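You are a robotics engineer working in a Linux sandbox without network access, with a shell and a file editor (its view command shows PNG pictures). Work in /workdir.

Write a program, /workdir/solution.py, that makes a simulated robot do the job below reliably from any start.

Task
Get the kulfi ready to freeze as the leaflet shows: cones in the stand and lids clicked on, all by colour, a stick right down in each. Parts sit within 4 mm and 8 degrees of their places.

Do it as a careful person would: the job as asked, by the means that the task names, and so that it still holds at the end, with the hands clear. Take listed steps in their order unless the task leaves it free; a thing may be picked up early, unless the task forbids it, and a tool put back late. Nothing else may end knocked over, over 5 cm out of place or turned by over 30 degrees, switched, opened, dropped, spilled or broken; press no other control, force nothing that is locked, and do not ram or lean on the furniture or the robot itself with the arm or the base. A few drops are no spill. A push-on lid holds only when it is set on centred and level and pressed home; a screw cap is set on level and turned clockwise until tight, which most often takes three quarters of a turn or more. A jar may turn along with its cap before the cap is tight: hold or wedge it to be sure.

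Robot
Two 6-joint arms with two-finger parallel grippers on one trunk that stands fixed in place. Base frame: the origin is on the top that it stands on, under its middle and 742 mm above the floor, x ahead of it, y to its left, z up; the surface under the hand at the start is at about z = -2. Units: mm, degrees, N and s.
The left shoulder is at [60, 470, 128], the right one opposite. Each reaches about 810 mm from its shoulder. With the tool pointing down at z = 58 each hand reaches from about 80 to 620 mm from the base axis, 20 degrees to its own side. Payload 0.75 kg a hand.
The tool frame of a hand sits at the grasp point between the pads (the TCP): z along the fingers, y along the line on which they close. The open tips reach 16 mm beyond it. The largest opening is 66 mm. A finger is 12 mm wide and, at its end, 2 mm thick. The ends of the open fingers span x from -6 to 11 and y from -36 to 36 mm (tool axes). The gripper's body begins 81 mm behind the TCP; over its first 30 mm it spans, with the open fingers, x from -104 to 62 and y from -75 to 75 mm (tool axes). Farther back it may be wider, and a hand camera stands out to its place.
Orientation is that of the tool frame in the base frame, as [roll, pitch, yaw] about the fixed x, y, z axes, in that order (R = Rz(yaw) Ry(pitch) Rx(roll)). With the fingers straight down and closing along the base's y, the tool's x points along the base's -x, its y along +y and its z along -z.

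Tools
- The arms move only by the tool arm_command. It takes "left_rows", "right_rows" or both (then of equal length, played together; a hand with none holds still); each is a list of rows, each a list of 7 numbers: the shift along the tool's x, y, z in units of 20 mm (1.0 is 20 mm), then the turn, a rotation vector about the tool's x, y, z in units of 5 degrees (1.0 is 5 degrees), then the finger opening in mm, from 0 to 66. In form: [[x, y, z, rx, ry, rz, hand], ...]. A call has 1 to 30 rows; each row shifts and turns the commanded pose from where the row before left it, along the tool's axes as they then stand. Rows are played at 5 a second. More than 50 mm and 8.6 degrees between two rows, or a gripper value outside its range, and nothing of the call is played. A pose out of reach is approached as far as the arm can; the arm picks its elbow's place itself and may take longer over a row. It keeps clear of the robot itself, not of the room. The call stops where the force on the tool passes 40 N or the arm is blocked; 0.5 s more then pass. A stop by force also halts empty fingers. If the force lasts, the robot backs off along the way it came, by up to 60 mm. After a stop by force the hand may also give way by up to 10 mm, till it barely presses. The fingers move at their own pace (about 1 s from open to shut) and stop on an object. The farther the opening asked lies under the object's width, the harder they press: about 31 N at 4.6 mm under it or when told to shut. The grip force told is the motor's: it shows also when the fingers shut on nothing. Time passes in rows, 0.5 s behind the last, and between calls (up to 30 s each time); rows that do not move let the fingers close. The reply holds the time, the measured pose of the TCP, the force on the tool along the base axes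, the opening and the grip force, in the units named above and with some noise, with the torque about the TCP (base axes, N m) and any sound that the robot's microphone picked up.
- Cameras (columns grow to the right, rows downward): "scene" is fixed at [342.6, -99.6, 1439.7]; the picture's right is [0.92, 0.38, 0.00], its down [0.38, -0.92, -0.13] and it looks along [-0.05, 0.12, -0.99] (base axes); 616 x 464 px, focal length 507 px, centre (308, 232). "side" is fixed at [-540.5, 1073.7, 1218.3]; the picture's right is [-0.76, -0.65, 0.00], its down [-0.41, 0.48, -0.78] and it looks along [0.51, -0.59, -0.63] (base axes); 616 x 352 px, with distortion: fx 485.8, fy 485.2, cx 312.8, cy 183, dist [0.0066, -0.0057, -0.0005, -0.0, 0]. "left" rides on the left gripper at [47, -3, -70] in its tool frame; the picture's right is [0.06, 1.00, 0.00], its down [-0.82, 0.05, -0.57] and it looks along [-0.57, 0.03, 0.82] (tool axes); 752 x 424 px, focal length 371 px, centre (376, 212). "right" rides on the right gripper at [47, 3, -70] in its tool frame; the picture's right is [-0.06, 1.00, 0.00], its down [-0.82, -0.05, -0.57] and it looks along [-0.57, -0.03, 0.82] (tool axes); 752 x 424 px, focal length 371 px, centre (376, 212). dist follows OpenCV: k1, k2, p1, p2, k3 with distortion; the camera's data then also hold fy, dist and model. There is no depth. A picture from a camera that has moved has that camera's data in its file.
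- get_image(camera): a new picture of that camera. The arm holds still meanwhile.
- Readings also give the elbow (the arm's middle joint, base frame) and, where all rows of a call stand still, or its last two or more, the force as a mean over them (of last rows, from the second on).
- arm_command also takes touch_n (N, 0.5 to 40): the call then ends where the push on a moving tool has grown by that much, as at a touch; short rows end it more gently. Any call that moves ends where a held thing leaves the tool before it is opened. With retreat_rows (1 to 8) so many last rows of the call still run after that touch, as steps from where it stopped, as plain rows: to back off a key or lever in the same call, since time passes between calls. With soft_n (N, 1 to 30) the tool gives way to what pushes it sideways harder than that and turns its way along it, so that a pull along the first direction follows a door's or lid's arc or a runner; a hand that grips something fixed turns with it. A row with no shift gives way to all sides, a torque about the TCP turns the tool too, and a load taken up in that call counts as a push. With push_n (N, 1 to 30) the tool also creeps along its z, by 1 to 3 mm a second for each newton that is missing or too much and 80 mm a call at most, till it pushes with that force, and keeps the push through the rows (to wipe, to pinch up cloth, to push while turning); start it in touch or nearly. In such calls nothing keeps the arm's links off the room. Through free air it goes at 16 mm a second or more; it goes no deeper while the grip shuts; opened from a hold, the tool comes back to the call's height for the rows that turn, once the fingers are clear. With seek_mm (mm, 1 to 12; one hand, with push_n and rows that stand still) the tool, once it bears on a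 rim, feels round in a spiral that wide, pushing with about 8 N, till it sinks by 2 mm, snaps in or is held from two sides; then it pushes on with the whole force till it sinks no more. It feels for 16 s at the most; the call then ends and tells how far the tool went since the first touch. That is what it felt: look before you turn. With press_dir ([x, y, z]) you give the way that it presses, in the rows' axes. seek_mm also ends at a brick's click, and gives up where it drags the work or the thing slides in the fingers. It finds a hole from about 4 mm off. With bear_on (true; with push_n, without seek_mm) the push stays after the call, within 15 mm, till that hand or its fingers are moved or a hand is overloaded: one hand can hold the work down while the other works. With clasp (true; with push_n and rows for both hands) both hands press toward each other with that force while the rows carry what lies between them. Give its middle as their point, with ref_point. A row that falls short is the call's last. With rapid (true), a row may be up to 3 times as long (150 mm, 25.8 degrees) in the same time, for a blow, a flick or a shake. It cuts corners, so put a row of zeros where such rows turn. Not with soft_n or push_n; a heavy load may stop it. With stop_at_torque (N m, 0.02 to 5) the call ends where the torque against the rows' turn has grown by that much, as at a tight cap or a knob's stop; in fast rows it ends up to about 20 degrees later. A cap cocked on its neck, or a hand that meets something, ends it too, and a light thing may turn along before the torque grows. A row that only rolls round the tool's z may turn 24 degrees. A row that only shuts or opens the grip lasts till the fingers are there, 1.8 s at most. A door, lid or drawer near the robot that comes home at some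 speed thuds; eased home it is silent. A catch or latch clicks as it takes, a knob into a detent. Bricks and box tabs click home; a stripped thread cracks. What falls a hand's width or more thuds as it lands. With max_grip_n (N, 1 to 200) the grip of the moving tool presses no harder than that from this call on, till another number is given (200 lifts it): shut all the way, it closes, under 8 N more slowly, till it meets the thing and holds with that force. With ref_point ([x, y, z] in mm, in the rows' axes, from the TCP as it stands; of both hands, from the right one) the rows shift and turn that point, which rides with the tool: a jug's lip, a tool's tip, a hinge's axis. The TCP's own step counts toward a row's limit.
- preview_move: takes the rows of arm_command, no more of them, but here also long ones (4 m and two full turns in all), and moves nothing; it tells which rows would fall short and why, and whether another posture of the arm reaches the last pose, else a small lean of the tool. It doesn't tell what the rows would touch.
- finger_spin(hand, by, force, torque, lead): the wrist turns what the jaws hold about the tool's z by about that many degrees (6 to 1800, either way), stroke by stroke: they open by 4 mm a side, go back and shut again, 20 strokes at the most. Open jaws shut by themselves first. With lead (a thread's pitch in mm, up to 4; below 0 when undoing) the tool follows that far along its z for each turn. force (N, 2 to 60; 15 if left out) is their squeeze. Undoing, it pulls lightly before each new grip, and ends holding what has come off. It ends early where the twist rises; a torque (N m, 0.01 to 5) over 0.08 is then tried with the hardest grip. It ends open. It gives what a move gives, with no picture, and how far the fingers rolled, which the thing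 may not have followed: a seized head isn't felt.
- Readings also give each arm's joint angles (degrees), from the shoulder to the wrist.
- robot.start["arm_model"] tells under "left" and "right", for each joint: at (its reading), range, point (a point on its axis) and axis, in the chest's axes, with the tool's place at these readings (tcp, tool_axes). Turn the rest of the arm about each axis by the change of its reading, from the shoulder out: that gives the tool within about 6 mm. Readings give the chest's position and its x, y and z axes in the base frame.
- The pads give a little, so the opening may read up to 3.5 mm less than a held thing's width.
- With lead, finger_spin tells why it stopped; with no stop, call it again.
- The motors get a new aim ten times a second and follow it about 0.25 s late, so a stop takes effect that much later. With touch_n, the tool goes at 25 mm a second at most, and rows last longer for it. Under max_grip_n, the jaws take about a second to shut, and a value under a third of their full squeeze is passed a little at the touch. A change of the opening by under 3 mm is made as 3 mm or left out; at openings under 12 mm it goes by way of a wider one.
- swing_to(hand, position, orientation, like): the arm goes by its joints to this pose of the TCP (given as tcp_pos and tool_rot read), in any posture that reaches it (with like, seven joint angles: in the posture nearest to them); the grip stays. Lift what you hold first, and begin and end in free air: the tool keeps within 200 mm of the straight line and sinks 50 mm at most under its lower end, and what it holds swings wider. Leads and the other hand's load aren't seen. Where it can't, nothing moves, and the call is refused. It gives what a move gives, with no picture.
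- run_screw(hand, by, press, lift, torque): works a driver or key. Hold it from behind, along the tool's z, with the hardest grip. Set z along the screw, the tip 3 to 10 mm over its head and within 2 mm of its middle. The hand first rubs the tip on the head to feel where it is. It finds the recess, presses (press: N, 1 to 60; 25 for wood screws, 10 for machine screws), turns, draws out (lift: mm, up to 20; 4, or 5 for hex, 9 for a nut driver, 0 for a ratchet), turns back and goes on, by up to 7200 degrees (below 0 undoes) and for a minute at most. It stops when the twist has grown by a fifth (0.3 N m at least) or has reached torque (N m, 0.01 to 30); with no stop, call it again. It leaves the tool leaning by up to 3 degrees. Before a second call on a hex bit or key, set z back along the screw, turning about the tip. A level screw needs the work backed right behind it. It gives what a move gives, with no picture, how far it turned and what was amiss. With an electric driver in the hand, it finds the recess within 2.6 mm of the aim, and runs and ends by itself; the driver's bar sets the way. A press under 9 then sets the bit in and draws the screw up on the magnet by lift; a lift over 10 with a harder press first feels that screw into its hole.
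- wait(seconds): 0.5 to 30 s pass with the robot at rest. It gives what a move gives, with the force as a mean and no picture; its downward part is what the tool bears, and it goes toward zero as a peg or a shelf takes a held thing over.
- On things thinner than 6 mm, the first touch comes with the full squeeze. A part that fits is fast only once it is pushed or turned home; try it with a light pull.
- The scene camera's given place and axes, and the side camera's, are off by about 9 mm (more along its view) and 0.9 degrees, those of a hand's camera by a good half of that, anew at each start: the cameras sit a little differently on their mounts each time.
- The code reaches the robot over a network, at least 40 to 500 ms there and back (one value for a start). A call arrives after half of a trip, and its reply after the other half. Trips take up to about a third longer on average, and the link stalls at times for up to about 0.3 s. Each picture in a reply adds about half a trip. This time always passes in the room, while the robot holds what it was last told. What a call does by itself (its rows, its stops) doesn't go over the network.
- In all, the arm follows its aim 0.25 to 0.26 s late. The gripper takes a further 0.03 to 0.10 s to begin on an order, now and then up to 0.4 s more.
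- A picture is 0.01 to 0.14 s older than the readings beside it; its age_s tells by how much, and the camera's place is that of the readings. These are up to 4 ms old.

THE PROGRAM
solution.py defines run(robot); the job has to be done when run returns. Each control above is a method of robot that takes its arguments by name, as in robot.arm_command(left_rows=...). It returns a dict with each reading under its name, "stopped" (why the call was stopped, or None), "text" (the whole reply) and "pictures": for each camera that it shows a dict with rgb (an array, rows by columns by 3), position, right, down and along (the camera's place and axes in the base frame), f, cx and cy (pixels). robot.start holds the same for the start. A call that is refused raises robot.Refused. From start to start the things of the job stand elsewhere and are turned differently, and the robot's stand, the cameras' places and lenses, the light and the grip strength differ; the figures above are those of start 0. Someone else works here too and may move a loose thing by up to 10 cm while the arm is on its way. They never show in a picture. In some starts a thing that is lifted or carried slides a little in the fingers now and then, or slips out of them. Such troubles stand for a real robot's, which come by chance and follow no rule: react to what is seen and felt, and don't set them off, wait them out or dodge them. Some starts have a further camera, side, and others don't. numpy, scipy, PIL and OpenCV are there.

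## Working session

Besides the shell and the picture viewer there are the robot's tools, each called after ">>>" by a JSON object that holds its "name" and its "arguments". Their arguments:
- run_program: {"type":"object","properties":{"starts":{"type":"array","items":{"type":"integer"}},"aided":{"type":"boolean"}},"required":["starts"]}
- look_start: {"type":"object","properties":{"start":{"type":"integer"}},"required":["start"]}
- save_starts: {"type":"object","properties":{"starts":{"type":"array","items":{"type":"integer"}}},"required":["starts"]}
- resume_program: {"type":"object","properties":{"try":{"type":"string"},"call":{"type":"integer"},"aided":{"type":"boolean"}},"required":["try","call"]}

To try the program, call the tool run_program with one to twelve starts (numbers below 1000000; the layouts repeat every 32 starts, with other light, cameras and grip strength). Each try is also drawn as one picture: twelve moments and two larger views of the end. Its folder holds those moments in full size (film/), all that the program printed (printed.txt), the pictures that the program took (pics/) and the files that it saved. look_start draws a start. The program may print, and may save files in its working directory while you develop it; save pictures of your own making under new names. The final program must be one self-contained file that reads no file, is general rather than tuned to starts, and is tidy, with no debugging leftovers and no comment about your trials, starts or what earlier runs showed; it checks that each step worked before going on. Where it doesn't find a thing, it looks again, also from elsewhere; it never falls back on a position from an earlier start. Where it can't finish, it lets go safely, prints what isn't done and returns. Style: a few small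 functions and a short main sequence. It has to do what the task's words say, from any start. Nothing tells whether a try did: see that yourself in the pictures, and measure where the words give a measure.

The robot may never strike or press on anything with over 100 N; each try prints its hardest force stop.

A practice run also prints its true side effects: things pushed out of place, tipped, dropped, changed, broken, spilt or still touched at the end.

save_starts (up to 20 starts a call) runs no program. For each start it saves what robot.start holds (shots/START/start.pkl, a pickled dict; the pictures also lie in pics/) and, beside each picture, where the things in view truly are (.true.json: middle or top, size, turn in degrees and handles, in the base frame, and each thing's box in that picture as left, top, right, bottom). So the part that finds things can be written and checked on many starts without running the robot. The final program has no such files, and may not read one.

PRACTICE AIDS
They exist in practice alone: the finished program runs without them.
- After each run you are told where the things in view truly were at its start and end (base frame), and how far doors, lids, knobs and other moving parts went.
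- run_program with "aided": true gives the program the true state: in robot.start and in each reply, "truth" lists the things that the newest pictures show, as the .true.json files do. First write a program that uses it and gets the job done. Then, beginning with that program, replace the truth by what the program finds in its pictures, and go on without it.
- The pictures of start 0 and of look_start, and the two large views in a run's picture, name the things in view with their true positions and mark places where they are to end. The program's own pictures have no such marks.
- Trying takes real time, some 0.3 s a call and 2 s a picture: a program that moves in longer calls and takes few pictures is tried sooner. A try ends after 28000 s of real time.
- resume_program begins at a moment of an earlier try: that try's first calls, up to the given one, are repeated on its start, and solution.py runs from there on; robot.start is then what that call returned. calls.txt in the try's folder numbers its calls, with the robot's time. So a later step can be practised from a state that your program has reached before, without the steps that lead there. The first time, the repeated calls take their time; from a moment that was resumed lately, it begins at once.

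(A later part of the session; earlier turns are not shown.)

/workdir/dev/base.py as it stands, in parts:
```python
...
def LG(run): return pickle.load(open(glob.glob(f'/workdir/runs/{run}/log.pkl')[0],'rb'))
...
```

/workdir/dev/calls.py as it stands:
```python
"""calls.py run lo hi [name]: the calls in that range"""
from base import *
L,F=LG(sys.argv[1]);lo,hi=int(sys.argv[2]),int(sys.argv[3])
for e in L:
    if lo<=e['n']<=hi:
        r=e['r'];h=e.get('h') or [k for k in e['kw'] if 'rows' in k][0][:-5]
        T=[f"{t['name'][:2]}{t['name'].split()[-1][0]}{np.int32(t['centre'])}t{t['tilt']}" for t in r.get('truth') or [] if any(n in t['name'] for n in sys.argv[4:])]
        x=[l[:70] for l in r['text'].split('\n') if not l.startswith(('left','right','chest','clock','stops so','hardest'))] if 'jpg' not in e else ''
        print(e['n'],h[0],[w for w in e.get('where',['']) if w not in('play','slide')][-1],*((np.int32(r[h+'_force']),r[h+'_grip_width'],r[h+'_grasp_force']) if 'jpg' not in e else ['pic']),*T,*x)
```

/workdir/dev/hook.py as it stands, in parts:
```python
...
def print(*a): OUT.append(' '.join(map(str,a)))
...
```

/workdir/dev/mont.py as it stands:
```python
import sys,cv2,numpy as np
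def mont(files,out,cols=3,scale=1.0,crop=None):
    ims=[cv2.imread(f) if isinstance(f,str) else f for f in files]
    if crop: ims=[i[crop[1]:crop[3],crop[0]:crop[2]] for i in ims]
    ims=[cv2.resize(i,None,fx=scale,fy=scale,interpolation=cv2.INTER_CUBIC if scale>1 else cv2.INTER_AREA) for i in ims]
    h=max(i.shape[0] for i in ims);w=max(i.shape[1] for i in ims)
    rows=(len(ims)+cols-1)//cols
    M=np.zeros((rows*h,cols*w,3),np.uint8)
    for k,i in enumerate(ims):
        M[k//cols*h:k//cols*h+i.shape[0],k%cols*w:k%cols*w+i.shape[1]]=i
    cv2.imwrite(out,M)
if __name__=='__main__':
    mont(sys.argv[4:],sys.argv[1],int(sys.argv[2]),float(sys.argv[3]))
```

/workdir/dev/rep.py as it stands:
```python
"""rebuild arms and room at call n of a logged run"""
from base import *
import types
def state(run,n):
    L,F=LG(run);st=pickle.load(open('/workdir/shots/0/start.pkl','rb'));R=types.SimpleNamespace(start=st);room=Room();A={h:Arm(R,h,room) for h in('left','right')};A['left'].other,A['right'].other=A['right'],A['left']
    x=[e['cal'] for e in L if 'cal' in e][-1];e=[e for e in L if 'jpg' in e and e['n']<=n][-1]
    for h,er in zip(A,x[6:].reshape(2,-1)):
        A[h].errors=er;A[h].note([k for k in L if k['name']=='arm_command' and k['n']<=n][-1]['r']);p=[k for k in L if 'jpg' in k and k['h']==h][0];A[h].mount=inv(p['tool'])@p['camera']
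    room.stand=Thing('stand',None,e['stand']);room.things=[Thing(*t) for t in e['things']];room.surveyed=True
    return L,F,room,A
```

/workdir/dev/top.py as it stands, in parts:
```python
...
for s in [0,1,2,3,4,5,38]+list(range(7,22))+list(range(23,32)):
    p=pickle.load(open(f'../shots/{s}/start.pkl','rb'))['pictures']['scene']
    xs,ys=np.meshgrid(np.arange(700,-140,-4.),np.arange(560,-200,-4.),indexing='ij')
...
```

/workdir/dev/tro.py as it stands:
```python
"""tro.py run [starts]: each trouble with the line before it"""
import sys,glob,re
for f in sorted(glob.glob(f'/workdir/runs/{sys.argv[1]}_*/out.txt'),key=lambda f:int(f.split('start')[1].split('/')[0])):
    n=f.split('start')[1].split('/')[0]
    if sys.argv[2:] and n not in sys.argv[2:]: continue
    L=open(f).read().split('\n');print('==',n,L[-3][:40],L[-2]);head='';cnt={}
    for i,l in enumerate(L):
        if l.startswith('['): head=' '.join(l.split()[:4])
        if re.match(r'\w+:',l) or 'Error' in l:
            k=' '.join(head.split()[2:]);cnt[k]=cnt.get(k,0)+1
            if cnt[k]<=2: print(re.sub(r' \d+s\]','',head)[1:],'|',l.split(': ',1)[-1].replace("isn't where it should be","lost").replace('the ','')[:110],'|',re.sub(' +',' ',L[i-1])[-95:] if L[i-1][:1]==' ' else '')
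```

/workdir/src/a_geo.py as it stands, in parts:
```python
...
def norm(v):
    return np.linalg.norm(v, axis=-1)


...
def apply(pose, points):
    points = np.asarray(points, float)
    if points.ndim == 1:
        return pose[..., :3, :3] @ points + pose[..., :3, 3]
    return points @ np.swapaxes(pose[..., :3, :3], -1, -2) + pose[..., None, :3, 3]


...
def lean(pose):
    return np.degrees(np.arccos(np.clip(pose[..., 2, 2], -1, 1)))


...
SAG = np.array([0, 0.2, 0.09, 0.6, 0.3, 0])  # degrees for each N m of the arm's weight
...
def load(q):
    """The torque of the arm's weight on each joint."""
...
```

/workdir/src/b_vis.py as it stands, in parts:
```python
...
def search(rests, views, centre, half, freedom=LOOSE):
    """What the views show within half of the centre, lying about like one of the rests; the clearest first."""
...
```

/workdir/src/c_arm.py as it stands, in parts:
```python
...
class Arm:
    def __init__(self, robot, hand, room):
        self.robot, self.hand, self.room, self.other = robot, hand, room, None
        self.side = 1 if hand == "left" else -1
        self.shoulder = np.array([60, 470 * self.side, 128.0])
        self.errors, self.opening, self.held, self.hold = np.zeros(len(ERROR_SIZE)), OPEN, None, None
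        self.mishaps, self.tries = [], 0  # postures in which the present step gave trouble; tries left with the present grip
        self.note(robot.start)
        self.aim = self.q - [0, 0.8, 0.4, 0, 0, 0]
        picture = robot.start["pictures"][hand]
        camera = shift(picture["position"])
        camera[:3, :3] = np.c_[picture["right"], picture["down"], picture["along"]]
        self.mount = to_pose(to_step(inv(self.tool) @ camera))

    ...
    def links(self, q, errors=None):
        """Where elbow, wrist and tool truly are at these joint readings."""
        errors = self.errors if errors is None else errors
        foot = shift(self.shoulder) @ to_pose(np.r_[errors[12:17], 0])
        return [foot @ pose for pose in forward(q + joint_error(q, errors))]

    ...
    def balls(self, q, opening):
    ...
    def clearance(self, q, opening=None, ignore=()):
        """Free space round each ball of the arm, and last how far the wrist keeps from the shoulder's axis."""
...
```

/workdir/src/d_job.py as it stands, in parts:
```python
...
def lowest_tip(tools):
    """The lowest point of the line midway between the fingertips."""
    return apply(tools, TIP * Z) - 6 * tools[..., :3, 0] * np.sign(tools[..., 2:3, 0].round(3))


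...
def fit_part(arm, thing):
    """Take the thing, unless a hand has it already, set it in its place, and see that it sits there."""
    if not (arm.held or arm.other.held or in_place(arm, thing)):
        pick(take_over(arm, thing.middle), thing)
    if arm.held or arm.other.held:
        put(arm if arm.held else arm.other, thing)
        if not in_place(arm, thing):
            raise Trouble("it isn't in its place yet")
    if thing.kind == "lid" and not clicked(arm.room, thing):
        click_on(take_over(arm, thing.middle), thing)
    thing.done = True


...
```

```bash
cd /workdir && python dev/tro.py 018 | grep -v "dropped for\|held thing left\|found " | cut -c1-150 | sed "s/it isn't in its place yet/NIP/; s/M locate //"
```

```text
== 0 The kulfi is ready to freeze. [907 2179s] cpu 461 real 3549
235 cone brown | NIP |  cone [254, 256] 0.77 [-1.2 0.2 -1.6] z -56.8 d[2.2 0. 2.3] tilt 0/0.3 br
483 lid green | grip missed it |  M pick lid [491] 0.84 [0.8 0.3 0.3] z -41.8 d[ 0.6 0.3 -2.2] tilt 0/0.6 gr miss[-0.4 0.6 -0.1]
== 7 Not done: orange lid, green stick, orang [1672 4035s] cpu 871 real 5739
154 cone orange | NIP |  cone [173, 175] 0.73 [ 3. 4.8 -1.3] z -45.1 d[-2. -2.4 3.9] tilt 85/84.2 or
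181 cone orange | NIP |  cone [201, 203] 0.79 [-0.7 -0.6 0.3] z -55.2 d[-2.9 -2.9 1.7] tilt 0/0.4 or
248 cone green | left arm fell short: stopped in row 5 (left hand): force on tool passed its limit at 65 N (readings are from a | k cone [255] 0.36 [-
264 cone green | left arm fell short: stopped in row 5 (left hand): force on tool passed its limit at 41 N (readings are from a |  pick cone [272] 0.5
405 cone blue | NIP |  cone [425, 427] 0.62 [-1.5 0.1 -2. ] z -43.6 d[-1.1 -1.9 2.9] tilt 85/85.0 bl
433 cone blue | NIP |  cone [452, 454] 0.79 [-1.8 0.2 1.4] z -55.3 d[-3. -3.2 1.8] tilt 0/0.6 bl
537 cone pink | NIP |  cone [558, 560] 0.87 [-4. -0.6 -0.4] z -55.6 d[-2.5 -3.1 2.1] tilt 0/0.4 pi
1188 lid orange | orange lid lost |  M measure_hold lid [1206] 0.49 [0. 0. 0.] z 62.0 d[ 0.5 -0.6 -7. ] tilt 177/0.1 or
1481 stick green | right arm fell short: stopped in row 1 (right hand): force on tool passed its limit at 47 N (readings are from |  pick stick [1489]
== 8 The kulfi is ready to freeze. [931 2114s] cpu 292 real 3367
188 cone brown | NIP |  cone [207, 209] 0.84 [-0.5 -1.2 -0.7] z -56.5 d[2.9 2.8 3. ] tilt 0/0.1 br
249 cone green | NIP |  cone [268, 270] 0.66 [-2.5 2.1 -1.7] z -44.1 d[2.7 2.5 2.7] tilt 84/84.0 gr
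276 cone green | NIP |  cone [295, 297] 0.83 [ 1.2 -0. -1.1] z -56.4 d[0.7 1.6 2.9] tilt 0/0.3 gr
717 stick pink | pink stick lost |  M pick stick [724] 0 [0. 0. 0.] z 75.1 d[ -44.2 199.8 -117.6] tilt 0/1.3 ku
== 9 Not done: orange lid, blue stick, orange [1094 2451s] cpu 440 real 3832
292 cone blue | NIP |  cone [310, 312] 0.77 [ 1.4 -1.5 -2.6] z -45.1 d[0.7 0.1 3.5] tilt 84/83.8 bl
663 lid orange | orange lid lost |  M measure_hold lid [682] 0.49 [0. 0. 0.] z 60.4 d[-0.9 -0.8 -7.4] tilt 180/0.2 or
876 stick blue | arm has no room there |  stick [879, 881] 0.73 [-0.2 5.2 -6.5] z -39.5 d[-38.6 -63.3 -7.7] tilt 90/93.2 ku
== 10 Not done: blue lid, orange lid, blue sti [2338 6415s] cpu 1253 real 8382
154 cone orange | NIP |  cone [175, 177] 0.83 [ 5. -1.6 -1.4] z -55.4 d[-0.1 0.2 0.9] tilt 0/0.3 or
416 cone green | NIP |  cone [436, 438] 0.84 [-0.3 -0. -0.4] z -55.2 d[-0.1 -1. 0.7] tilt 0/0.3 gr
1669 lid brown | it has shifted in hand |  M measure_hold lid [1686] 0.64 [-1.8 0.2 -4.8] z 58.3 d[ 1.1 -0.6 6. ] tilt 1/28.0 br
1691 lid brown | it has shifted in hand |  M measure_hold lid [1698] 0.82 [-0.6 0.2 4.5] z 67.5 d[-0.6 -0.3 1.9] tilt 29/28.9 br
1732 lid orange | NIP |  lid [1761, 1763] 0.78 [ 5. -2.6 7.7] z 33.6 d[-0.9 -0.2 -3.1] tilt 19/18.9 or
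1769 lid orange | NIP |  lid [1800, 1802] 0.77 [ 4.6 -3.6 6.1] z 32.6 d[ 0.2 0.5 -2. ] tilt 19/18.4 or
2250 stick brown | NIP |  stick [2271, 2273] 0.94 [-2. -4.5 -8.7] z -53.8 d[-2.6 0.5 2.6] tilt 90/89.8 ku
== 14 The kulfi is ready to freeze. [888 2106s] cpu 284 real 3252
159 cone orange | NIP |  cone [179, 181] 0.7 [-0.4 -5.8 -1.6] z -43.9 d[0.6 2.7 2.7] tilt 84/84.3 or
187 cone orange | NIP |  cone [207, 209] 0.86 [-1.1 -0. -0. ] z -55.5 d[1.8 1.3 2. ] tilt 0/0.1 or
712 stick pink | NIP |  stick [732, 734] 0.89 [ 1.8 -3.9 -3.3] z -53.8 d[-2.8 2.9 2.7] tilt 90/89.9 ku
== 17 The kulfi is ready to freeze. [872 1901s] cpu 258 real 3107
219 cone orange | NIP |  cone [238, 240] 0.7 [ 2. 3.8 -2.4] z -45.4 d[2.4 2.5 3.9] tilt 84/84.0 or
246 cone orange | NIP |  cone [266, 268] 0.84 [-1.7 -1.4 -1.3] z -56.1 d[1.2 1.1 2.6] tilt 0/0.2 or
722 stick green | arm has no room there |  stick [725, 728] 0.94 [-4.4 0.5 4.9] z -54.0 d[-0. -0.3 2.6] tilt 90/89.7 ku
== 18 Not done: blue lid, blue stick [1213 3395s] cpu 629 real 4902
195 cone brown | NIP |  cone [215, 217] 0.75 [-0.6 -0.8 -2.5] z -56.3 d[-1.7 -1.5 1.8] tilt 0/0.2 br
716 lid blue | blue lid lost |  M measure_hold lid [737] 0.45 [0. 0. 0.] z 65.2 d[-2.6 -2.1 -6.2] tilt 129/0.4 bl
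1068 stick orange | orange stick lost |  M pick stick [1075] 0 [0. 0. 0.] z 69.3 d[ -23.2 40.7 -180.8] tilt 96/0.6 ku
== 19 Not done: blue stick [1033 2628s] cpu 301 real 3788
156 cone blue | NIP |  cone [176, 178] 0.86 [ 1.2 -0.1 0.9] z -55.3 d[-1. -1.7 0.9] tilt 0/0.5 bl
255 cone orange | NIP |  cone [274, 276] 0.75 [ 2.6 -2.1 -1.7] z -45.5 d[-1.1 -1.2 2.7] tilt 84/83.5 or
282 cone orange | NIP |  cone [302, 304] 0.81 [-0.4 -1.1 -2.1] z -57.3 d[-1.6 -1. 2.8] tilt 0/0.3 or
539 lid orange | orange lid lost |  M pick lid [545] 0 [0. 0. 0.] z -43.6 d[-45.1 -22. -0.4] tilt 0/0.7 or
876 stick blue | blue stick lost |  M pick stick [884] 0.25 [0. 0. 0.] z -47.4 d[91.7 47.2 1.7] tilt 95/90.2 ku
== 24 Not done: orange lid, orange stick [997 2217s] cpu 315 real 3545
 | right arm finds no clear way | 
210 cone brown | NIP |  cone [229, 231] 0.68 [-0.4 -1. -2.4] z -45.1 d[1. 0.8 2.7] tilt 84/84.0 br
237 cone brown | NIP |  cone [257, 259] 0.72 [-0.5 -0. 0.7] z -56.3 d[0.8 0.5 1.8] tilt 0/0.3 br
571 lid orange | orange lid lost |  M measure_hold lid [589] 0.44 [0. 0. 0.] z 59.4 d[-0.5 1.5 -4.4] tilt 178/0.4 or
```

```bash
cd /workdir && sed -n '/^\[248 /,/^\[405 /p' runs/018_start7/out.txt | grep -v "^     \|line_up" | cut -c1-140;  sed -n '/^\[537 /,/+8/p' runs/018_start7/out.txt | head -4 | cut -c1-140; cd dev; python calls.py 018_start7 253 259 "green kulfi cone"; cat > /tmp/a.py <<'E'
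import sys;sys.path.insert(0,'/workdir/dev')
from rep import *
run=sys.argv[1];L,F=LG(run)
for e in L:
    if 'force on' in str(e['r'].get('stopped')):
        _,_,room,A=state(run,e['n']);arm=A[e['h']]
        for q in (e['q'],e['aims'][-1]+SAG*load(e['aims'][-1])):
            g=arm.clearance(q[None])[0];i=np.argsort(g[24:])[:2]+24;print(e['n'],e['where'][-3:],np.int32(q),np.int32(arm.links(q)[2][:3,3]),g[:24].min().round(),i,g[i].round(),np.int32(arm.balls(q,60)[i.clip(0,45)]).ravel())
E
python /tmp/a.py 018_start7;python /tmp/a.py 018_start19; python /tmp/a.py 018_start10;python show.py 018_start7 251 253 255 272 s.55
```

```text
[248 609s] cone green 83 [228. 435.   9.]
   M locate cone [251, 253] 0.64 [-0.5  1.6 -4. ] z -46.5 d[-4.3 -3.4  4.6] tilt 84/83.4 gr
   M pick cone [255] 0.36 [-0.2 -0.1  0.3] z -46.3 d[-3.9 -3.4  4.4] tilt 84/83.3 gr miss[ 5.1 12.2 11.3]
fit_part: the left arm fell short: stopped in row 5 (left hand): the force on the tool passed its limit at 65 N (the readings are from after
[264 649s] cone green 83 [227. 437.   6.]
   M locate cone [267, 269] 0.65 [ 0.3 -1.1  0.6] z -45.2 d[-4.4 -2.2  3.6] tilt 84/83.7 gr
   M pick cone [272] 0.58 [ 0.6 -1.6  1.3] z -43.5 d[-5.  -0.6  2.1] tilt 84/84.0 gr miss[2.8 5.3 5.8]
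fit_part: the left arm fell short: stopped in row 5 (left hand): the force on the tool passed its limit at 41 N (the readings are from after
[281 688s] cone green 84 [228. 434.   8.]
   M locate cone [284, 286] 0.64 [0.4 1.4 1.3] z -41.0 d[-5.5 -2.   0.4] tilt 84/85.0 gr
   M pick cone [288] 0.64 [-0.6 -0.5  0.6] z -41.0 d[-4.9 -1.5  0. ] tilt 84/84.6 gr miss[ 0.5 -0.7  1.1]
   M locate cone [301, 303] 0.69 [-1.   5.5 -2.7] z -44.4 d[-0.3 -2.4  3.2] tilt 84/84.4 gr
fit_part: it isn't in its place yet
[309 746s] cone green 84 [ 51. 125.   6.]
   M locate cone [312, 314] 0.76 [0.9 0.  0.3] z -44.7 d[-1.1 -2.2  3.1] tilt 84/83.8 gr
   M pick cone [316] 0.72 [4.  0.7 0.8] z -42.6 d[-5.1 -3.1  1.9] tilt 84/84.9 gr miss[-2.9  0.7  2.6]
   M locate cone [328, 330] 0.86 [-1.9  4.8 -2.1] z -56.6 d[-3.3 -3.3  3.1] tilt 0/0.7 gr
fit_part: it isn't in its place yet
[336 803s] cone green 1 [ 98. 205.  57.]
   M locate cone [340, 342] 0.83 [-0.9 -1.2 -0.2] z -56.8 d[-2.3 -2.2  3.3] tilt 0/0.4 gr
   M pick cone [344] 0.79 [-0.5  0.7  0.8] z -56.0 d[-2.1 -2.8  2.5] tilt 0/0.9 gr miss[-2.  -0.1 -0.5]
   M measure_hold cone [355] 0.89 [-0.5  1.5  1. ] z 25.4 d[ 0.  -0.1  2.1] tilt 1/1.1 gr
   E [-65.  35.  57.   1.  64.  -8.] hold [1.1 0.3 6.4] [-25.1   1.1] 39.0
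   M locate cone [369, 371] 0.8 [-1.1  0.9  1. ] z -47.5 d[ 0.5 -0.8  1. ] tilt 0/0.5 gr
[371 876s] cone brown 0 [274. 185.  68.]
   M locate cone [374, 376] 0.75 [-0.4 -1.1  2.5] z -43.8 d[-2.2 -0.7  0.3] tilt 0/0.5 br
   M pick cone [378] 0.82 [ 0.8 -0.2 -0. ] z -43.8 d[-2.9 -0.8  0.3] tilt 0/0.2 br miss[ 0.6  0.3 -0.8]
   M measure_hold cone [389] 0.86 [ 0.7 -0.8  0.8] z 26.3 d[-0.1 -0.3  1.2] tilt 0/0.5 br
   E [-70.  31.  62.  -1.  73.  -8.] hold [-1.2  0.3  7.5] [-16.3  -0.3] 39.0
   M locate cone [403, 405] 0.81 [-0.1  0.7 -1.8] z -48.0 d[ 1.  -0.6  1.5] tilt 0/1.5 br
[405 943s] cone blue 85 [534. 352.   7.]
[537 1239s] cone pink 84 [360. 469.   8.]
   M locate cone [541, 543] 0.66 [-2.2  2.2 -1.4] z -44.5 d[-3.1 -0.4  3. ] tilt 84/83.9 pi
   M pick cone [545] 0.58 [ 2.3 -1.3  1.3] z -42.8 d[-5.4  0.9  1.6] tilt 84/84.2 pi miss[ 0.2 -0.4 -1.6]
   M locate cone [558, 560] 0.87 [-4.  -0.6 -0.4] z -55.6 d[-2.5 -3.1  2.1] tilt 0/0.4 pi
253 l watch pic grc[224 408   7]t84
254 l travel [1 1 3] 65.9 0.0 grc[224 408   7]t84
255 l pick pic grc[224 408   7]t84
256 l pick [1 2 3] 62.0 0.0 grc[224 408   7]t84
257 l pick [1 2 4] 62.0 0.1 grc[224 408   7]t84
258 l pick [-4  0  4] 61.2 0.1 grc[224 408   7]t84 stopped in row 5 (left hand): the force on the tool passed its limit a
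259 l grip [-2 -1  5] 61.6 0.2 grc[224 408   7]t84
258 ['slide', 'slide', 'play'] [ 30  10 139 -32  76 120] [234 456  22] 9.0 [24 36] [22. 25.] [214 523 113  20 235 547  41  15]
258 ['slide', 'slide', 'play'] [ 27  13 141 -33  73 120] [226 442   8] 2.0 [36 24] [10. 11.] [228 532  27  15 209 509 100  20]
275 ['slide', 'slide', 'play'] [ 25   9 140 -31  73 -63] [233 446  19] 8.0 [34 28] [14. 21.] [241 576  37  22 217 507 115  20]
275 ['slide', 'slide', 'play'] [ 24  11 141 -31  72 -63] [227 439  10] 3.0 [34 28] [ 5. 14.] [236 568  28  22 214 500 106  20]
1493 ['fit_part', 'pick', 'grip'] [ 53  16 120 -46  55 122] [ 360 -265   18] 4.0 [36 29] [18. 30.] [ 292 -210   48   15  293 -212   80   20]
1493 ['fit_part', 'pick', 'grip'] [ 52  18 121 -45  53 123] [ 358 -270    0] 1.0 [36 29] [15. 23.] [ 291 -215   32   15  293 -216   63   20]
901 ['fit_part', 'pick', 'grip'] [ 81   4 143 -72  44 133] [ 240 -232   24] 10.0 [36 29] [24. 51.] [ 151 -233   47   15  150 -233   79   20]
901 ['fit_part', 'pick', 'grip'] [ 81   6 143 -72  43 135] [ 238 -235    9] 7.0 [36 29] [11. 38.] [ 150 -235   34   15  150 -234   66   20]
950 ['fit_part', 'pick', 'grip'] [ 77   9 132 -56  53 107] [ 252 -229   23] -1.0 [28 36] [29. 31.] [ 192 -155   88   20  165 -221   54   15]
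950 ['fit_part', 'pick', 'grip'] [ 77  12 132 -55  52 107] [ 249 -232   10] -6.0 [36 28] [20. 22.] [ 163 -223   43   15  191 -156   75   20]
980 ['slide', 'slide', 'play'] [ 79   4 142 -73  42 132] [ 245 -225   23] 11.0 [36 29] [24. 51.] [ 156 -229   48   15  156 -230   79   20]
980 ['slide', 'slide', 'play'] [ 79   8 142 -74  40 134] [ 246 -231    4] 5.0 [36 29] [ 7. 34.] [ 158 -232   30   15  158 -232   62   20]
1025 ['fit_part', 'pick', 'grip'] [ 77   9 134 -57  51 108] [ 252 -236   21] 2.0 [36 28] [29. 33.] [ 165 -229   52   15  192 -163   87   20]
1025 ['fit_part', 'pick', 'grip'] [ 77  11 134 -57  51 109] [ 249 -240    7] -1.0 [36 28] [16. 26.] [ 163 -232   39   15  191 -165   71   20]
2292 ['fit_part', 'pick', 'grip'] [124  23 112 -31  70 146] [ -31 -159    8] 1.0 [36 29] [16. 43.] [-120 -157   34   15 -120 -157   65   20]
2292 ['fit_part', 'pick', 'grip'] [123  25 112 -31  68 146] [ -26 -160   -3] -2.0 [36 29] [ 3. 30.] [-114 -157   21   15 -114 -156   53   20]
```

View /tmp/m.png

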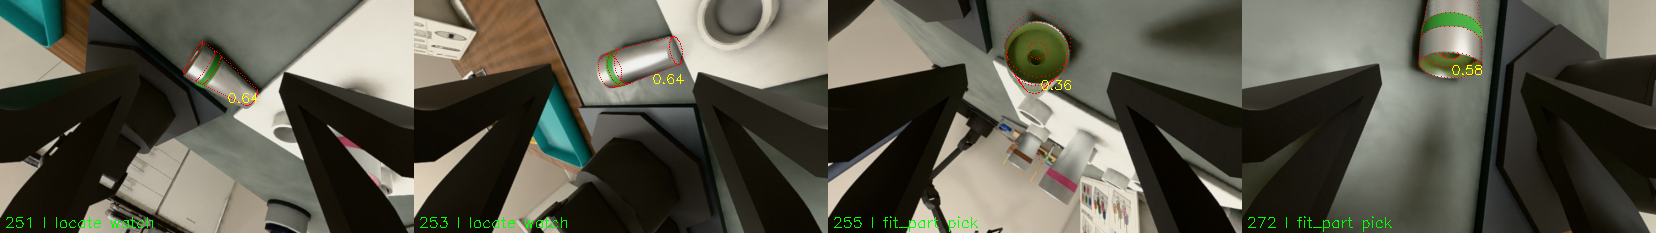

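```bash
cd /workdir/dev; cat > moved.py <<'E'
"""moved.py run name [lo hi]: when a thing moved"""
from base import *
L,F=LG(sys.argv[1]);last=None;lo,hi=map(int,sys.argv[3:5] or (0,9999))
for e in L:
    for x in e['r'].get('truth') or []:
        if x['name']==sys.argv[2] and (last is None or norm(np.array(x['centre'])-last)>3):
            last=np.array(x['centre'])
            if lo<=e['n']<=hi: print(e['n'],e.get('where',[])[-4:],np.int32(last),x['tilt'],np.int32(e.get('q',0)),np.int32(e['r']['left_tcp_pos']))
E
python moved.py 018_start7 "pink kulfi cone" 0 540; cd ..; for s in 0 7 8 9 10 14 17 18 19 24; do echo "== $s"; awk '/^\[/{on=($3=="stick" && $5>45)} on' runs/018_start$s/out.txt | grep -v "^     \|line_up\|M locate" | sed 's/fit_part: //;s/M pick stick//;s/the right arm fell short: stopped in//' | cut -c1-105 | tr -s ' ' | head -7; done; cd dev; python - <<'E'
from base import *
out=[]
for s in [0,1,2,3,4,5,7,8,9,10,11,12,13,14,17,20,24,27]:
    P=pickle.load(open(f'../shots/{s}/start.pkl','rb'))['pictures']
    if 'side' in P and len(out)<6: im=P['side']['rgb'][...,::-1].copy();cv2.putText(im,str(s),(2,22),0,.8,(0,255,0),2);out.append(cv2.resize(im,(500,286)))
mont(out,'/tmp/m.png',3)
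E
```

```text
1 ['park', 'travel', 'travel', 'play'] [314 320  43] 0 [  9 -12  75   0  89   0] [290  19 216]
507 ['pick', 'slide', 'slide', 'play'] [299 398  14] 95 [-30 -14 125   0  59  -9] [313 321 127]
508 ['assemble', 'persist', 'back_off', 'grip'] [365 446   7] 84 [-30 -14 125   0  59  -9] [313 321 127]
== 0
[804 1928s] stick green 96 [ 514. -359. 5.]
 [813] 0.79 [-0.5 0.9 -0. ] z -32.2 d[ 3.1 0.3 -1.7] tilt 96/96.1 ku miss[ 3.4 -6.2 9.8]
 M measure_hold stick [821, 824] 0.91 [6. 4.7 2.2] z 74.3 d[-0.2 -0.9 -1.8] tilt 2/2.2 ku
 E [ 70. 10. 90. -51. 44. -115.] hold [ 7.3 0.2 14.4] [53.6 0.2] 4.8
== 7
[1481 3593s] stick green 90 [ 360. -269. -6.]
 [1489] 0.74 [6. 2.5 0.5] z -42.9 d[-3.2 4.6 4.4] tilt 90/92.1 ku miss[-0. 5.7 10.4]
 row 1 (right hand): the force on the tool passed its limit at 47 N (the readings are from after the stop
[1499 3632s] stick green 92 [ 371. -276. -3.]
 [1506] 0.43 [-3.5 0.7 0.7] z -31.5 d[ 4.5 -1. -5.6] tilt 90/93.4 ku miss[1.4 3.9 6.7]
 M measure_hold stick [1514, 1516] 0.95 [ 0.8 5. -3.3] z 69.7 d[0.5 1.9 1.9] tilt 176/3.2 ku
 E [ 40. -3. 105. 50. 51. 105.] hold [ 2.8 -0.5 16.3] [47.7 0.3] 4.3
== 8
[761 1718s] stick pink 91 [530. -67. -7.]
 [769] 0.61 [-0.9 0.9 -0.3] z -51.4 d[-2. -2.2 -0.2] tilt 90/89.5 ku miss[ 1.1 4.5 14.6]
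it isn't in its place yet
[790 1788s] stick pink 90 [ -8. -198. -7.]
 [798] 0.9 [ 0.7 0.1 -0.1] z -51.5 d[-2.9 2.2 0.6] tilt 90/90.1 ku miss[-3.2 0.6 3.5]
 M measure_hold stick [806, 809] 0.95 [ 0.2 2.6 -2.5] z 71.7 d[-0.1 1.2 1.8] tilt 0/0.1 ku
 E [ 58. 6. 92. 36. 43. 130.] hold [ 3. 0.1 15.5] [50.3 -0.3] 5.0
== 9
[876 1985s] stick blue 94 [ 390. -119. 13.]
the arm has no room there
[887 2004s] stick blue 93 [ 390. -114. 6.]
the arm has no room there
[899 2028s] stick blue 93 [ 387. -113. 2.]
the arm has no room there
[910 2052s] stick blue 90 [ 388. -111. 0.]
== 10
[2250 6194s] stick brown 99 [ 367. -478. -4.]
 [2258] 0.81 [ 1.5 0.2 -0.3] z -28.5 d[-0.7 -1.9 -2.1] tilt 99/98.9 ku miss[2.7 2.7 6. ]
it isn't in its place yet
[2279 6270s] stick brown 90 [ -14. -157. -8.]
 [2288] 0.9 [-1.5 -1. 0.5] z -52.1 d[-2. 0.7 1.6] tilt 90/90.4 ku miss[-6.2 -0.2 6. ]
 row 1 (right hand): the force on the tool passed its limit at 42 N (the readings are from after the stop
[2298 6313s] stick brown 90 [ -14. -157. -8.]
== 14
[712 1668s] stick pink 90 [ 459. -208. 5.]
 [720] 0.87 [-2.1 -2.1 -0.3] z -42.9 d[-0.6 0.6 2. ] tilt 90/90.0 ku miss[1.2 1.1 4.4]
it isn't in its place yet
[740 1734s] stick pink 90 [ -9. -161. -7.]
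 [748] 0.81 [ 0.3 -0.2 -0.4] z -52.9 d[-1.6 2.1 2. ] tilt 90/90.1 ku miss[-0. 0.2 1. ]
 M measure_hold stick [757, 760] 0.93 [ 1.1 -0.9 -0.4] z 72.2 d[-0.1 1.7 1.3] tilt 0/0.5 ku
it has shifted in the hand
== 17
[722 1560s] stick green 93 [ 541. -141. -6.]
the arm has no room there
[734 1582s] stick green 90 [ 537. -140. -1.]
 [742] 0.81 [-0.7 -2.8 -0.6] z -51.1 d[-0.2 2.3 0.5] tilt 90/90.3 ku miss[ 6.8 -4.3 12.6]
 M measure_hold stick [751, 754] 0.79 [ 1. 12.3 -1.2] z 72.9 d[ 1. -2.3 -0.4] tilt 2/2.0 ku
 E [ 51. 10. 86. 24. 43. 137.] hold [ 8.8 -0.7 20.4] [49.3 -1.5] 4.3
== 18
[1112 3126s] stick orange 86 [ 369. -219. 3.]
 [1119] 0.49 [ 2.2 -2.8 -0.3] z -32.7 d[ 2.9 5.8 -8.9] tilt 96/92.0 ku miss[ 0.2 -0.5 -0.7]
 M measure_hold stick [1127, 1130] 0.92 [ 1.5 0.8 -4.9] z 67.6 d[-1.5 1.1 1.2] tilt 175/5.0 ku
 E [ 36. 7. 94. 51. 45. -68.] hold [ 1.2 -1.3 14.6] [-49.9 0.2] 4.6
== 19
[876 2227s] stick blue 91 [ 276. -230. 0.]
 [884] 0.25 [0. 0. 0.] z -47.4 d[91.7 47.2 1.7] tilt 95/90.2 ku
the blue stick isn't where it should be
[890 2264s] stick blue 90 [ 263. -234. 3.]
 [897] 0.44 [-3.2 0.3 0.2] z -44.6 d[100.5 47.2 0.2] tilt 95/91.4 ku miss[-0.6 3.9 9.7]
 row 1 (right hand): the force on the tool passed its limit at 54 N (the readings are from after the stop
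[907 2304s] stick blue 91 [ 254. -234. 3.]
== 24
[958 2116s] stick brown 85 [ 423. -330. 7.]
 [967] 0.76 [ 2.2 -2.8 -0.3] z -53.2 d[-1.2 2.2 5.2] tilt 90/84.1 ku miss[ 1.8 -0.9 4. ]
 M measure_hold stick [976, 979] 0.93 [-3.4 2.3 -4.7] z 69.0 d[0.4 0.7 0.6] tilt 3/3.5 ku
 E [ 32. 14. 82. 43. 100. -111.] hold [ 0.5 0.2 14.6] [-53.4 -0.6] 5.1
Not done: orange lid, orange stick
```

View /tmp/m.png

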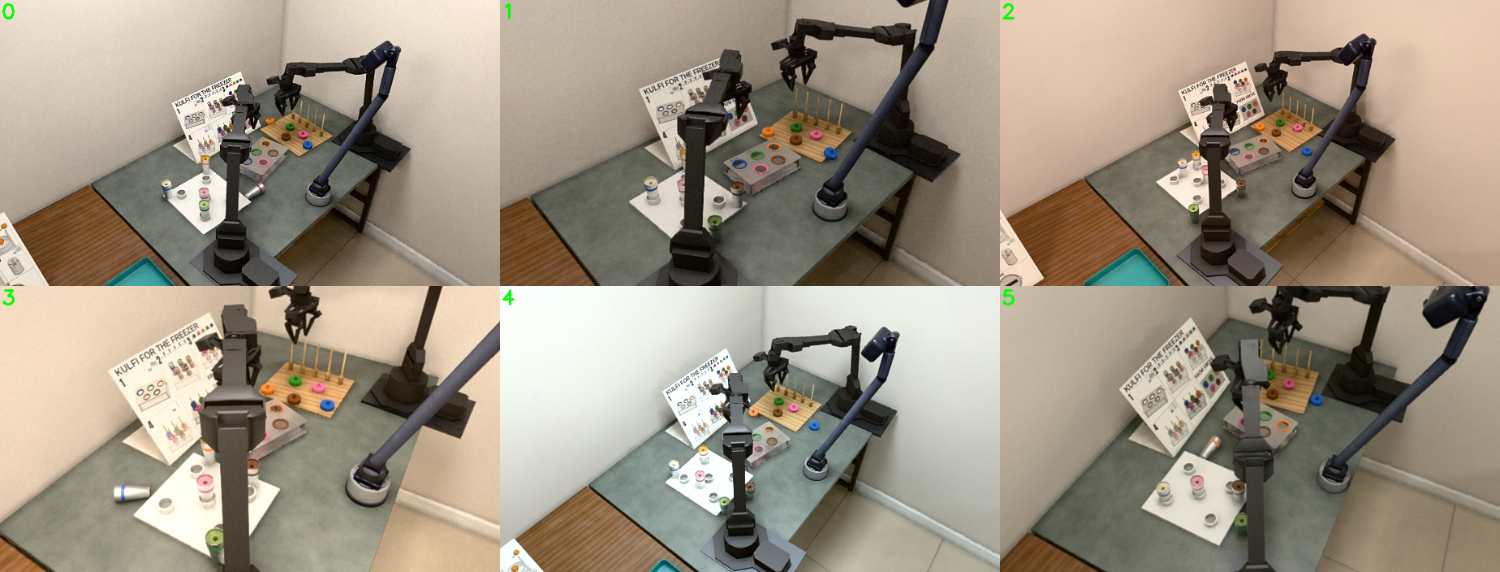

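```bash
cd /workdir/dev; cat > /tmp/a.py <<'E'
import sys;sys.path.insert(0,'/workdir/dev')
from base import *
R=[]
for f in sorted(glob.glob('/workdir/runs/018_*/log.pkl')):
    run=f.split('/')[-2];L,F=LG(run);tab=[e['stand'] for e in L if 'jpg' in e][-1][2,3]-54
    for i,e in enumerate(L):
        if 'jpg' in e and e['where'][-1]=='pick' and 'pick' in L[i+3].get('where',[]):
            g=L[i+3];T=g['tool'];ln=180-lean(T)
            if ln<27 or T[2,3]-tab>45: continue
            a=g['aims'][-1];k=np.sign(-T[2,0]);c=apply(T,[51,0,-77] if k>0 else [-104,0,-81]);r=g['r'];h=g['h']
            R.append((k,c[2]-tab,f"{run[9:]} {g['n']} {'cam' if k>0 else 'bar'} lean {ln:.0f} roll {np.degrees(T[2,1]):.0f} tip {lowest_tip(T)[2]-tab:.1f} at {np.int32(T[:2,3])} low {c[2]-tab:.0f} at {np.int32(c[:2])} dq {(g['q']-a-SAG*load(a)).round(1)[1:5]} F {np.int32(r[h+'_force'])} T {np.round(np.array(r[h+'_wrist_torque'])@T[:3,1],2)}"))
for r in sorted(R): print(r[2])
E
python /tmp/a.py | tr -s ' '
```

```text
14 751 bar lean 35 roll -0 tip -3.0 at [ -24 -159] low 20 at [-156 -156] dq [-1.2 -0.4 0.2 0.2] F [-3 2 4] T 0.09
10 2309 bar lean 35 roll -0 tip -2.6 at [ -27 -161] low 21 at [-159 -159] dq [-1.4 -0.5 0.3 0.4] F [-7 1 14] T 0.31
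7 1607 bar lean 34 roll -0 tip -1.2 at [ 7 -278] low 24 at [-123 -276] dq [-0.9 -0.8 0.3 0.5] F [-7 -1 16] T 0.24
7 275 bar lean 46 roll 28 tip 15.0 at [233 446] low 29 at [219 577] dq [-1.9 -1.1 0.7 1.5] F [-2 1 6] T -0.12
18 1122 bar lean 37 roll 0 tip 10.9 at [ 381 -231] low 29 at [ 475 -323] dq [-1.2 -0.1 0. -0.2] F [2 0 3] T 0.07
24 970 bar lean 34 roll 0 tip 7.3 at [ 438 -342] low 32 at [ 536 -429] dq [-1.4 -0.8 0.1 0.7] F [11 -3 14] T 0.3
7 548 bar lean 34 roll 0 tip 6.8 at [357 475] low 32 at [302 594] dq [-0.5 -0.5 -0.1 0.2] F [0 0 3] T 0.12
19 166 bar lean 34 roll -0 tip 6.9 at [524 427] low 33 at [615 522] dq [ 1.1 -0.1 0.1 -0.2] F [16 1 -1] T 0.16
9 371 bar lean 34 roll 0 tip 7.1 at [ 34 170] low 33 at [-96 178] dq [-1.1 -0.1 -0. -0.4] F [-1 -1 4] T 0.16
0 536 bar lean 35 roll -1 tip 13.3 at [ 407 -348] low 36 at [ 424 -218] dq [-0.9 -0.6 0.3 0.5] F [1 0 4] T 0.13
18 205 bar lean 33 roll -0 tip 9.6 at [ 95 171] low 37 at [-35 175] dq [-1. -0.5 -0.2 0.5] F [-1 -1 4] T 0.1
8 198 bar lean 30 roll -0 tip 9.3 at [174 43] low 43 at [103 -65] dq [-0.2 -0.8 -0.1 0.7] F [ 0 -6 2] T 0.17
14 397 bar lean 30 roll -0 tip 12.6 at [ 252 -288] low 47 at [ 258 -157] dq [-0.8 -0.6 0.1 0.4] F [1 2 2] T 0.14
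0 245 bar lean 32 roll 15 tip 11.1 at [213 133] low 48 at [185 6] dq [-1.3 -0.5 -0.2 0.4] F [ 0 -1 3] T 0.21
9 431 bar lean 30 roll -0 tip 12.8 at [ 208 -292] low 48 at [ 273 -179] dq [-1.1 -0.3 0.3 0.2] F [0 2 3] T 0.22
0 407 bar lean 30 roll 0 tip 13.9 at [ 230 -238] low 49 at [ 192 -113] dq [-1. -0.6 0.2 0.4] F [1 1 3] T 0.15
8 801 cam lean 40 roll 0 tip 0.8 at [ -27 -197] low 43 at [-115 -198] dq [-1.4 -0.8 0.5 0.8] F [-11 1 18] T -0.08
10 2291 cam lean 40 roll 0 tip 1.4 at [ -35 -157] low 44 at [-123 -156] dq [-1.8 -0.8 0.3 0.9] F [-12 -1 23] T -0.3
17 745 cam lean 50 roll -30 tip 9.9 at [ 546 -162] low 45 at [ 568 -249] dq [-2.4 0.2 0.3 0.4] F [-14 -11 11] T 0.15
7 319 cam lean 46 roll -15 tip 10.7 at [ 45 128] low 46 at [-44 133] dq [-1.4 -0.5 -0.5 0.7] F [-7 1 12] T -0.12
17 257 cam lean 46 roll -15 tip 10.7 at [ 48 128] low 46 at [-41 132] dq [-1.4 -0.2 -0.3 0.4] F [-5 1 9] T -0.21
10 265 cam lean 40 roll -0 tip 6.5 at [ 12 -162] low 49 at [ -75 -161] dq [-0.8 -0.5 0.3 0.3] F [0 1 4] T -0.15
0 816 cam lean 48 roll -29 tip 12.6 at [ 529 -370] low 50 at [ 608 -412] dq [-0.2 0.2 -0.1 -0.2] F [18 -4 1] T -0.17
19 900 cam lean 42 roll 1 tip 11.2 at [ 238 -230] low 50 at [ 148 -232] dq [-2.6 -0.1 -0.1 1. ] F [-14 -10 30] T -0.11
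7 192 cam lean 39 roll -0 tip 6.9 at [ 15 166] low 51 at [-72 169] dq [-1. -0.3 -0. -0. ] F [-2 -1 4] T -0.11
19 980 cam lean 41 roll 1 tip 11.3 at [ 245 -225] low 51 at [ 156 -229] dq [-3.8 0. 0.8 1.3] F [ 2 -1 1] T 0.16
24 248 cam lean 40 roll 0 tip 9.2 at [ 13 157] low 52 at [-75 157] dq [-1. -0.8 -0.1 0.4] F [-1 -2 4] T -0.14
7 443 cam lean 39 roll 0 tip 8.4 at [ 47 161] low 52 at [-41 162] dq [-0.9 -0.5 -0.1 0.6] F [-1 0 4] T -0.11
8 286 cam lean 39 roll -0 tip 8.0 at [ 46 203] low 52 at [-41 201] dq [-1. -0.2 0. 0. ] F [ 0 -1 4] T -0.08
7 1509 cam lean 46 roll 15 tip 16.7 at [ 353 -257] low 52 at [ 277 -209] dq [-1.6 -0.2 0.2 0.9] F [-10 -5 14] T -0.19
7 258 cam lean 50 roll -27 tip 18.5 at [234 456] low 52 at [235 547] dq [-2.7 -2.1 1.6 3. ] F [-4 0 4] T 0.1
9 329 cam lean 39 roll -0 tip 8.7 at [ 13 158] low 52 at [-74 158] dq [-1. -0.4 0. 0.1] F [ 0 -2 4] T -0.16
10 333 cam lean 39 roll 0 tip 8.6 at [ 12 -154] low 52 at [ -75 -150] dq [-1.2 -0.3 0.2 0.2] F [-2 1 3] T -0.16
19 293 cam lean 39 roll -0 tip 8.5 at [ 15 159] low 53 at [-72 159] dq [-1.2 -0.2 -0.1 0.1] F [-1 -1 4] T -0.12
10 427 cam lean 39 roll -0 tip 9.0 at [ 74 249] low 53 at [ -7 216] dq [-0.8 -0.3 -0. -0. ] F [-2 -1 3] T -0.2
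14 198 cam lean 39 roll -0 tip 9.2 at [ 10 155] low 53 at [-77 153] dq [-1. -0.5 -0.1 0.4] F [-3 -2 3] T -0.13
19 931 cam lean 39 roll -14 tip 6.8 at [ 238 -229] low 54 at [ 151 -221] dq [-1.4 -0.6 -0.2 0.5] F [-7 3 16] T -0.02
19 1024 cam lean 38 roll -14 tip 6.7 at [ 250 -234] low 54 at [ 163 -227] dq [-2.1 -0.4 0.1 0.6] F [-7 2 19] T 0.08
19 949 cam lean 37 roll -15 tip 6.8 at [ 248 -225] low 56 at [ 162 -218] dq [-1.3 -0.8 0.7 0.6] F [-4 3 11] T 0.01
7 1492 cam lean 37 roll 1 tip 11.8 at [ 360 -260] low 59 at [ 291 -207] dq [-2.3 -0.8 0.2 1.1] F [-10 0 25] T -0.0
10 165 cam lean 29 roll 0 tip 8.0 at [377 110] low 67 at [363 29] dq [-0.8 -0.1 -0. 0.1] F [ 3 -4 1] T -0.13
7 291 cam lean 33 roll 15 tip 11.2 at [230 432] low 67 at [245 350] dq [-1.1 -0.4 -0.1 0.3] F [ 1 -4 8] T -0.04
10 2261 cam lean 29 roll -14 tip 6.0 at [ 372 -480] low 68 at [ 398 -404] dq [-1.7 -0.9 0.2 0.9] F [ 5 6 22] T -0.04
```

```bash
cd /workdir/dev; python moved.py 018_start7 "green kulfi lid" 600 2000 | cut -c1-120 | tail -8; cd ..; sed -n '/^\[1499 /,$p' runs/018_start7/out.txt | cut -c1-170 | tr -s ' '| head -16; for s in 0 7 8 9 10 14 17 18 19 24; do grep -m1 -A7 DROP runs/018_start$s/out.txt | grep "DROP\|found" | tr '\n' ' '; python - <<E
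import pickle,re
L,F=pickle.load(open('runs/018_start$s/log.pkl','rb'));t=open('runs/018_start$s/out.txt').read();m=re.search(r'DROP.*?\[(\d+) \d+s\] lid (\w+)',t,re.S)
print($s,[(x['centre'],x['tilt']) for x in L[int(m[1])+8]['r']['truth'] if x['name']==m[2]+' kulfi lid'])
E
done
```

```text
733 ['enter', 'slide', 'slide', 'play'] [315 -79 116] 1 [ 51  18  86  13  68 115] [407 410 392]
734 ['enter', 'slide', 'slide', 'play'] [315 -78 107] 0 [ 51  18  87  13  67 115] [407 410 392]
735 ['enter', 'slide', 'slide', 'play'] [315 -79 101] 0 [ 51  18  88  14  66 115] [407 410 392]
737 ['enter', 'slide', 'slide', 'play'] [315 -79  89] 1 [ 51  19  89  13  64 114] [407 410 392]
738 ['enter', 'slide', 'slide', 'play'] [316 -79  83] 1 [ 51  20  89  13  63 114] [407 410 392]
751 ['click_on', 'slide', 'slide', 'play'] [316 -80  80] 0 [55 23 81  1 75 98] [407 410 392]
1200 ['pick', 'slide', 'slide', 'play'] [315 -78 124] 6 [  55   10   97   -1   65 -172] [407 408 392]
1201 ['go_best', 'travel', 'travel', 'play'] [313 -66  79] 23 [  50   -5  111    0   64 -170] [407 408 392]
[1499 3632s] stick green 92 [ 371. -276. -3.]
 M locate stick [1502, 1504] 0.53 [-2.9 5.1 8.3] z -33.2 d[ 0.4 -1.1 -4.5] tilt 90/92.8 ku
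 M pick stick [1506] 0.43 [-3.5 0.7 0.7] z -31.5 d[ 4.5 -1. -5.6] tilt 90/93.4 ku miss[1.4 3.9 6.7]
 M line_up lid [1514, 1516] 0.82 [-2.7 14.4 -2. ] z 25.7 d[-0.2 -0.3 -0.8] tilt 23/22.6 gr
 M measure_hold stick [1514, 1516] 0.95 [ 0.8 5. -3.3] z 69.7 d[0.5 1.9 1.9] tilt 176/3.2 ku
 E [ 40. -3. 105. 50. 51. 105.] hold [ 2.8 -0.5 16.3] [47.7 0.3] 4.3
 20:2.1,18.6 12:0.8,11.3 6:0.4,6.2 3:0.5,4.1 -10:1.5,-7.0 -25:9.0,-7.5
fit_part: it is caught on its way in
[1527 3692s] stick green 2 [317. -59. 242.]
 M line_up lid [1532, 1534] 0.87 [ 0.1 0.9 -0. ] z 25.8 d[ 0.7 -0.2 -1.8] tilt 24/24.2 gr
 M measure_hold stick [1532, 1534] 0.88 [ 0.5 -1. 2.6] z 75.5 d[-0.1 -0.1 -0.9] tilt 176/3.6 ku
 E [ 77. 13. 81. -46. 81. -94.] hold [ 5.6 0.6 15.5] [51.3 0.8] 4.7
 20:0.8,20.7 12:0.4,12.4 6:0.7,4.7 3:0.7,4.0 2:0.3,0.2 -10:2.9,-5.1
fit_part: it is caught on its way in
[1545 3737s] stick green 1 [317. -62. 246.]
 M line_up lid [1551, 1553] 0.81 [-0.2 0.1 -0.4] z 25.4 d[ 0.9 -0.3 -1.5] tilt 24/24.1 gr
   DROP 35 [ 354. -121.  146.] [565 1408s] found lid gr0.83/gr 0 [([365.0, -211.0, 29.0], 29)]
   DROP 27 [ 283. -132.  110.] [867 1999s] found lid 7 [([305.0, -124.0, 54.0], 180)]
   DROP 9 [ 439. -255.   68.] [528 1238s] found lid gr0.76/gr 8 [([444.0, -258.0, 23.0], 29)]
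   DROP 22 [ 363. -135.  105.] [657 1522s] found lid or0.51/or 9 []
   DROP 19 [275. -99. 129.] [654 1722s] found lid 10 [([293.0, -102.0, 65.0], 117)]
   DROP 10 [ 438. -200.   83.] [587 1384s] found lid or0.81/or 14 [([439.0, -198.0, 12.0], 0)]
   DROP 13 [ 428. -180.   85.] [587 1276s] found lid br0.76/br 17 [([428.0, -180.0, 16.0], 21)]
   DROP 17 [ 277. -152.  104.] [515 1485s] found lid 18 [([289.0, -145.0, 3.0], 178)]
   DROP 4 [ 329. -240.   91.] [455 1200s] found lid br0.85/br 19 [([333.0, -240.0, 16.0], 0)]
   DROP 35 [376. -67. 130.] [565 1308s] found lid or0.50/or 24 [([389.0, -14.0, 3.0], 180)]
```

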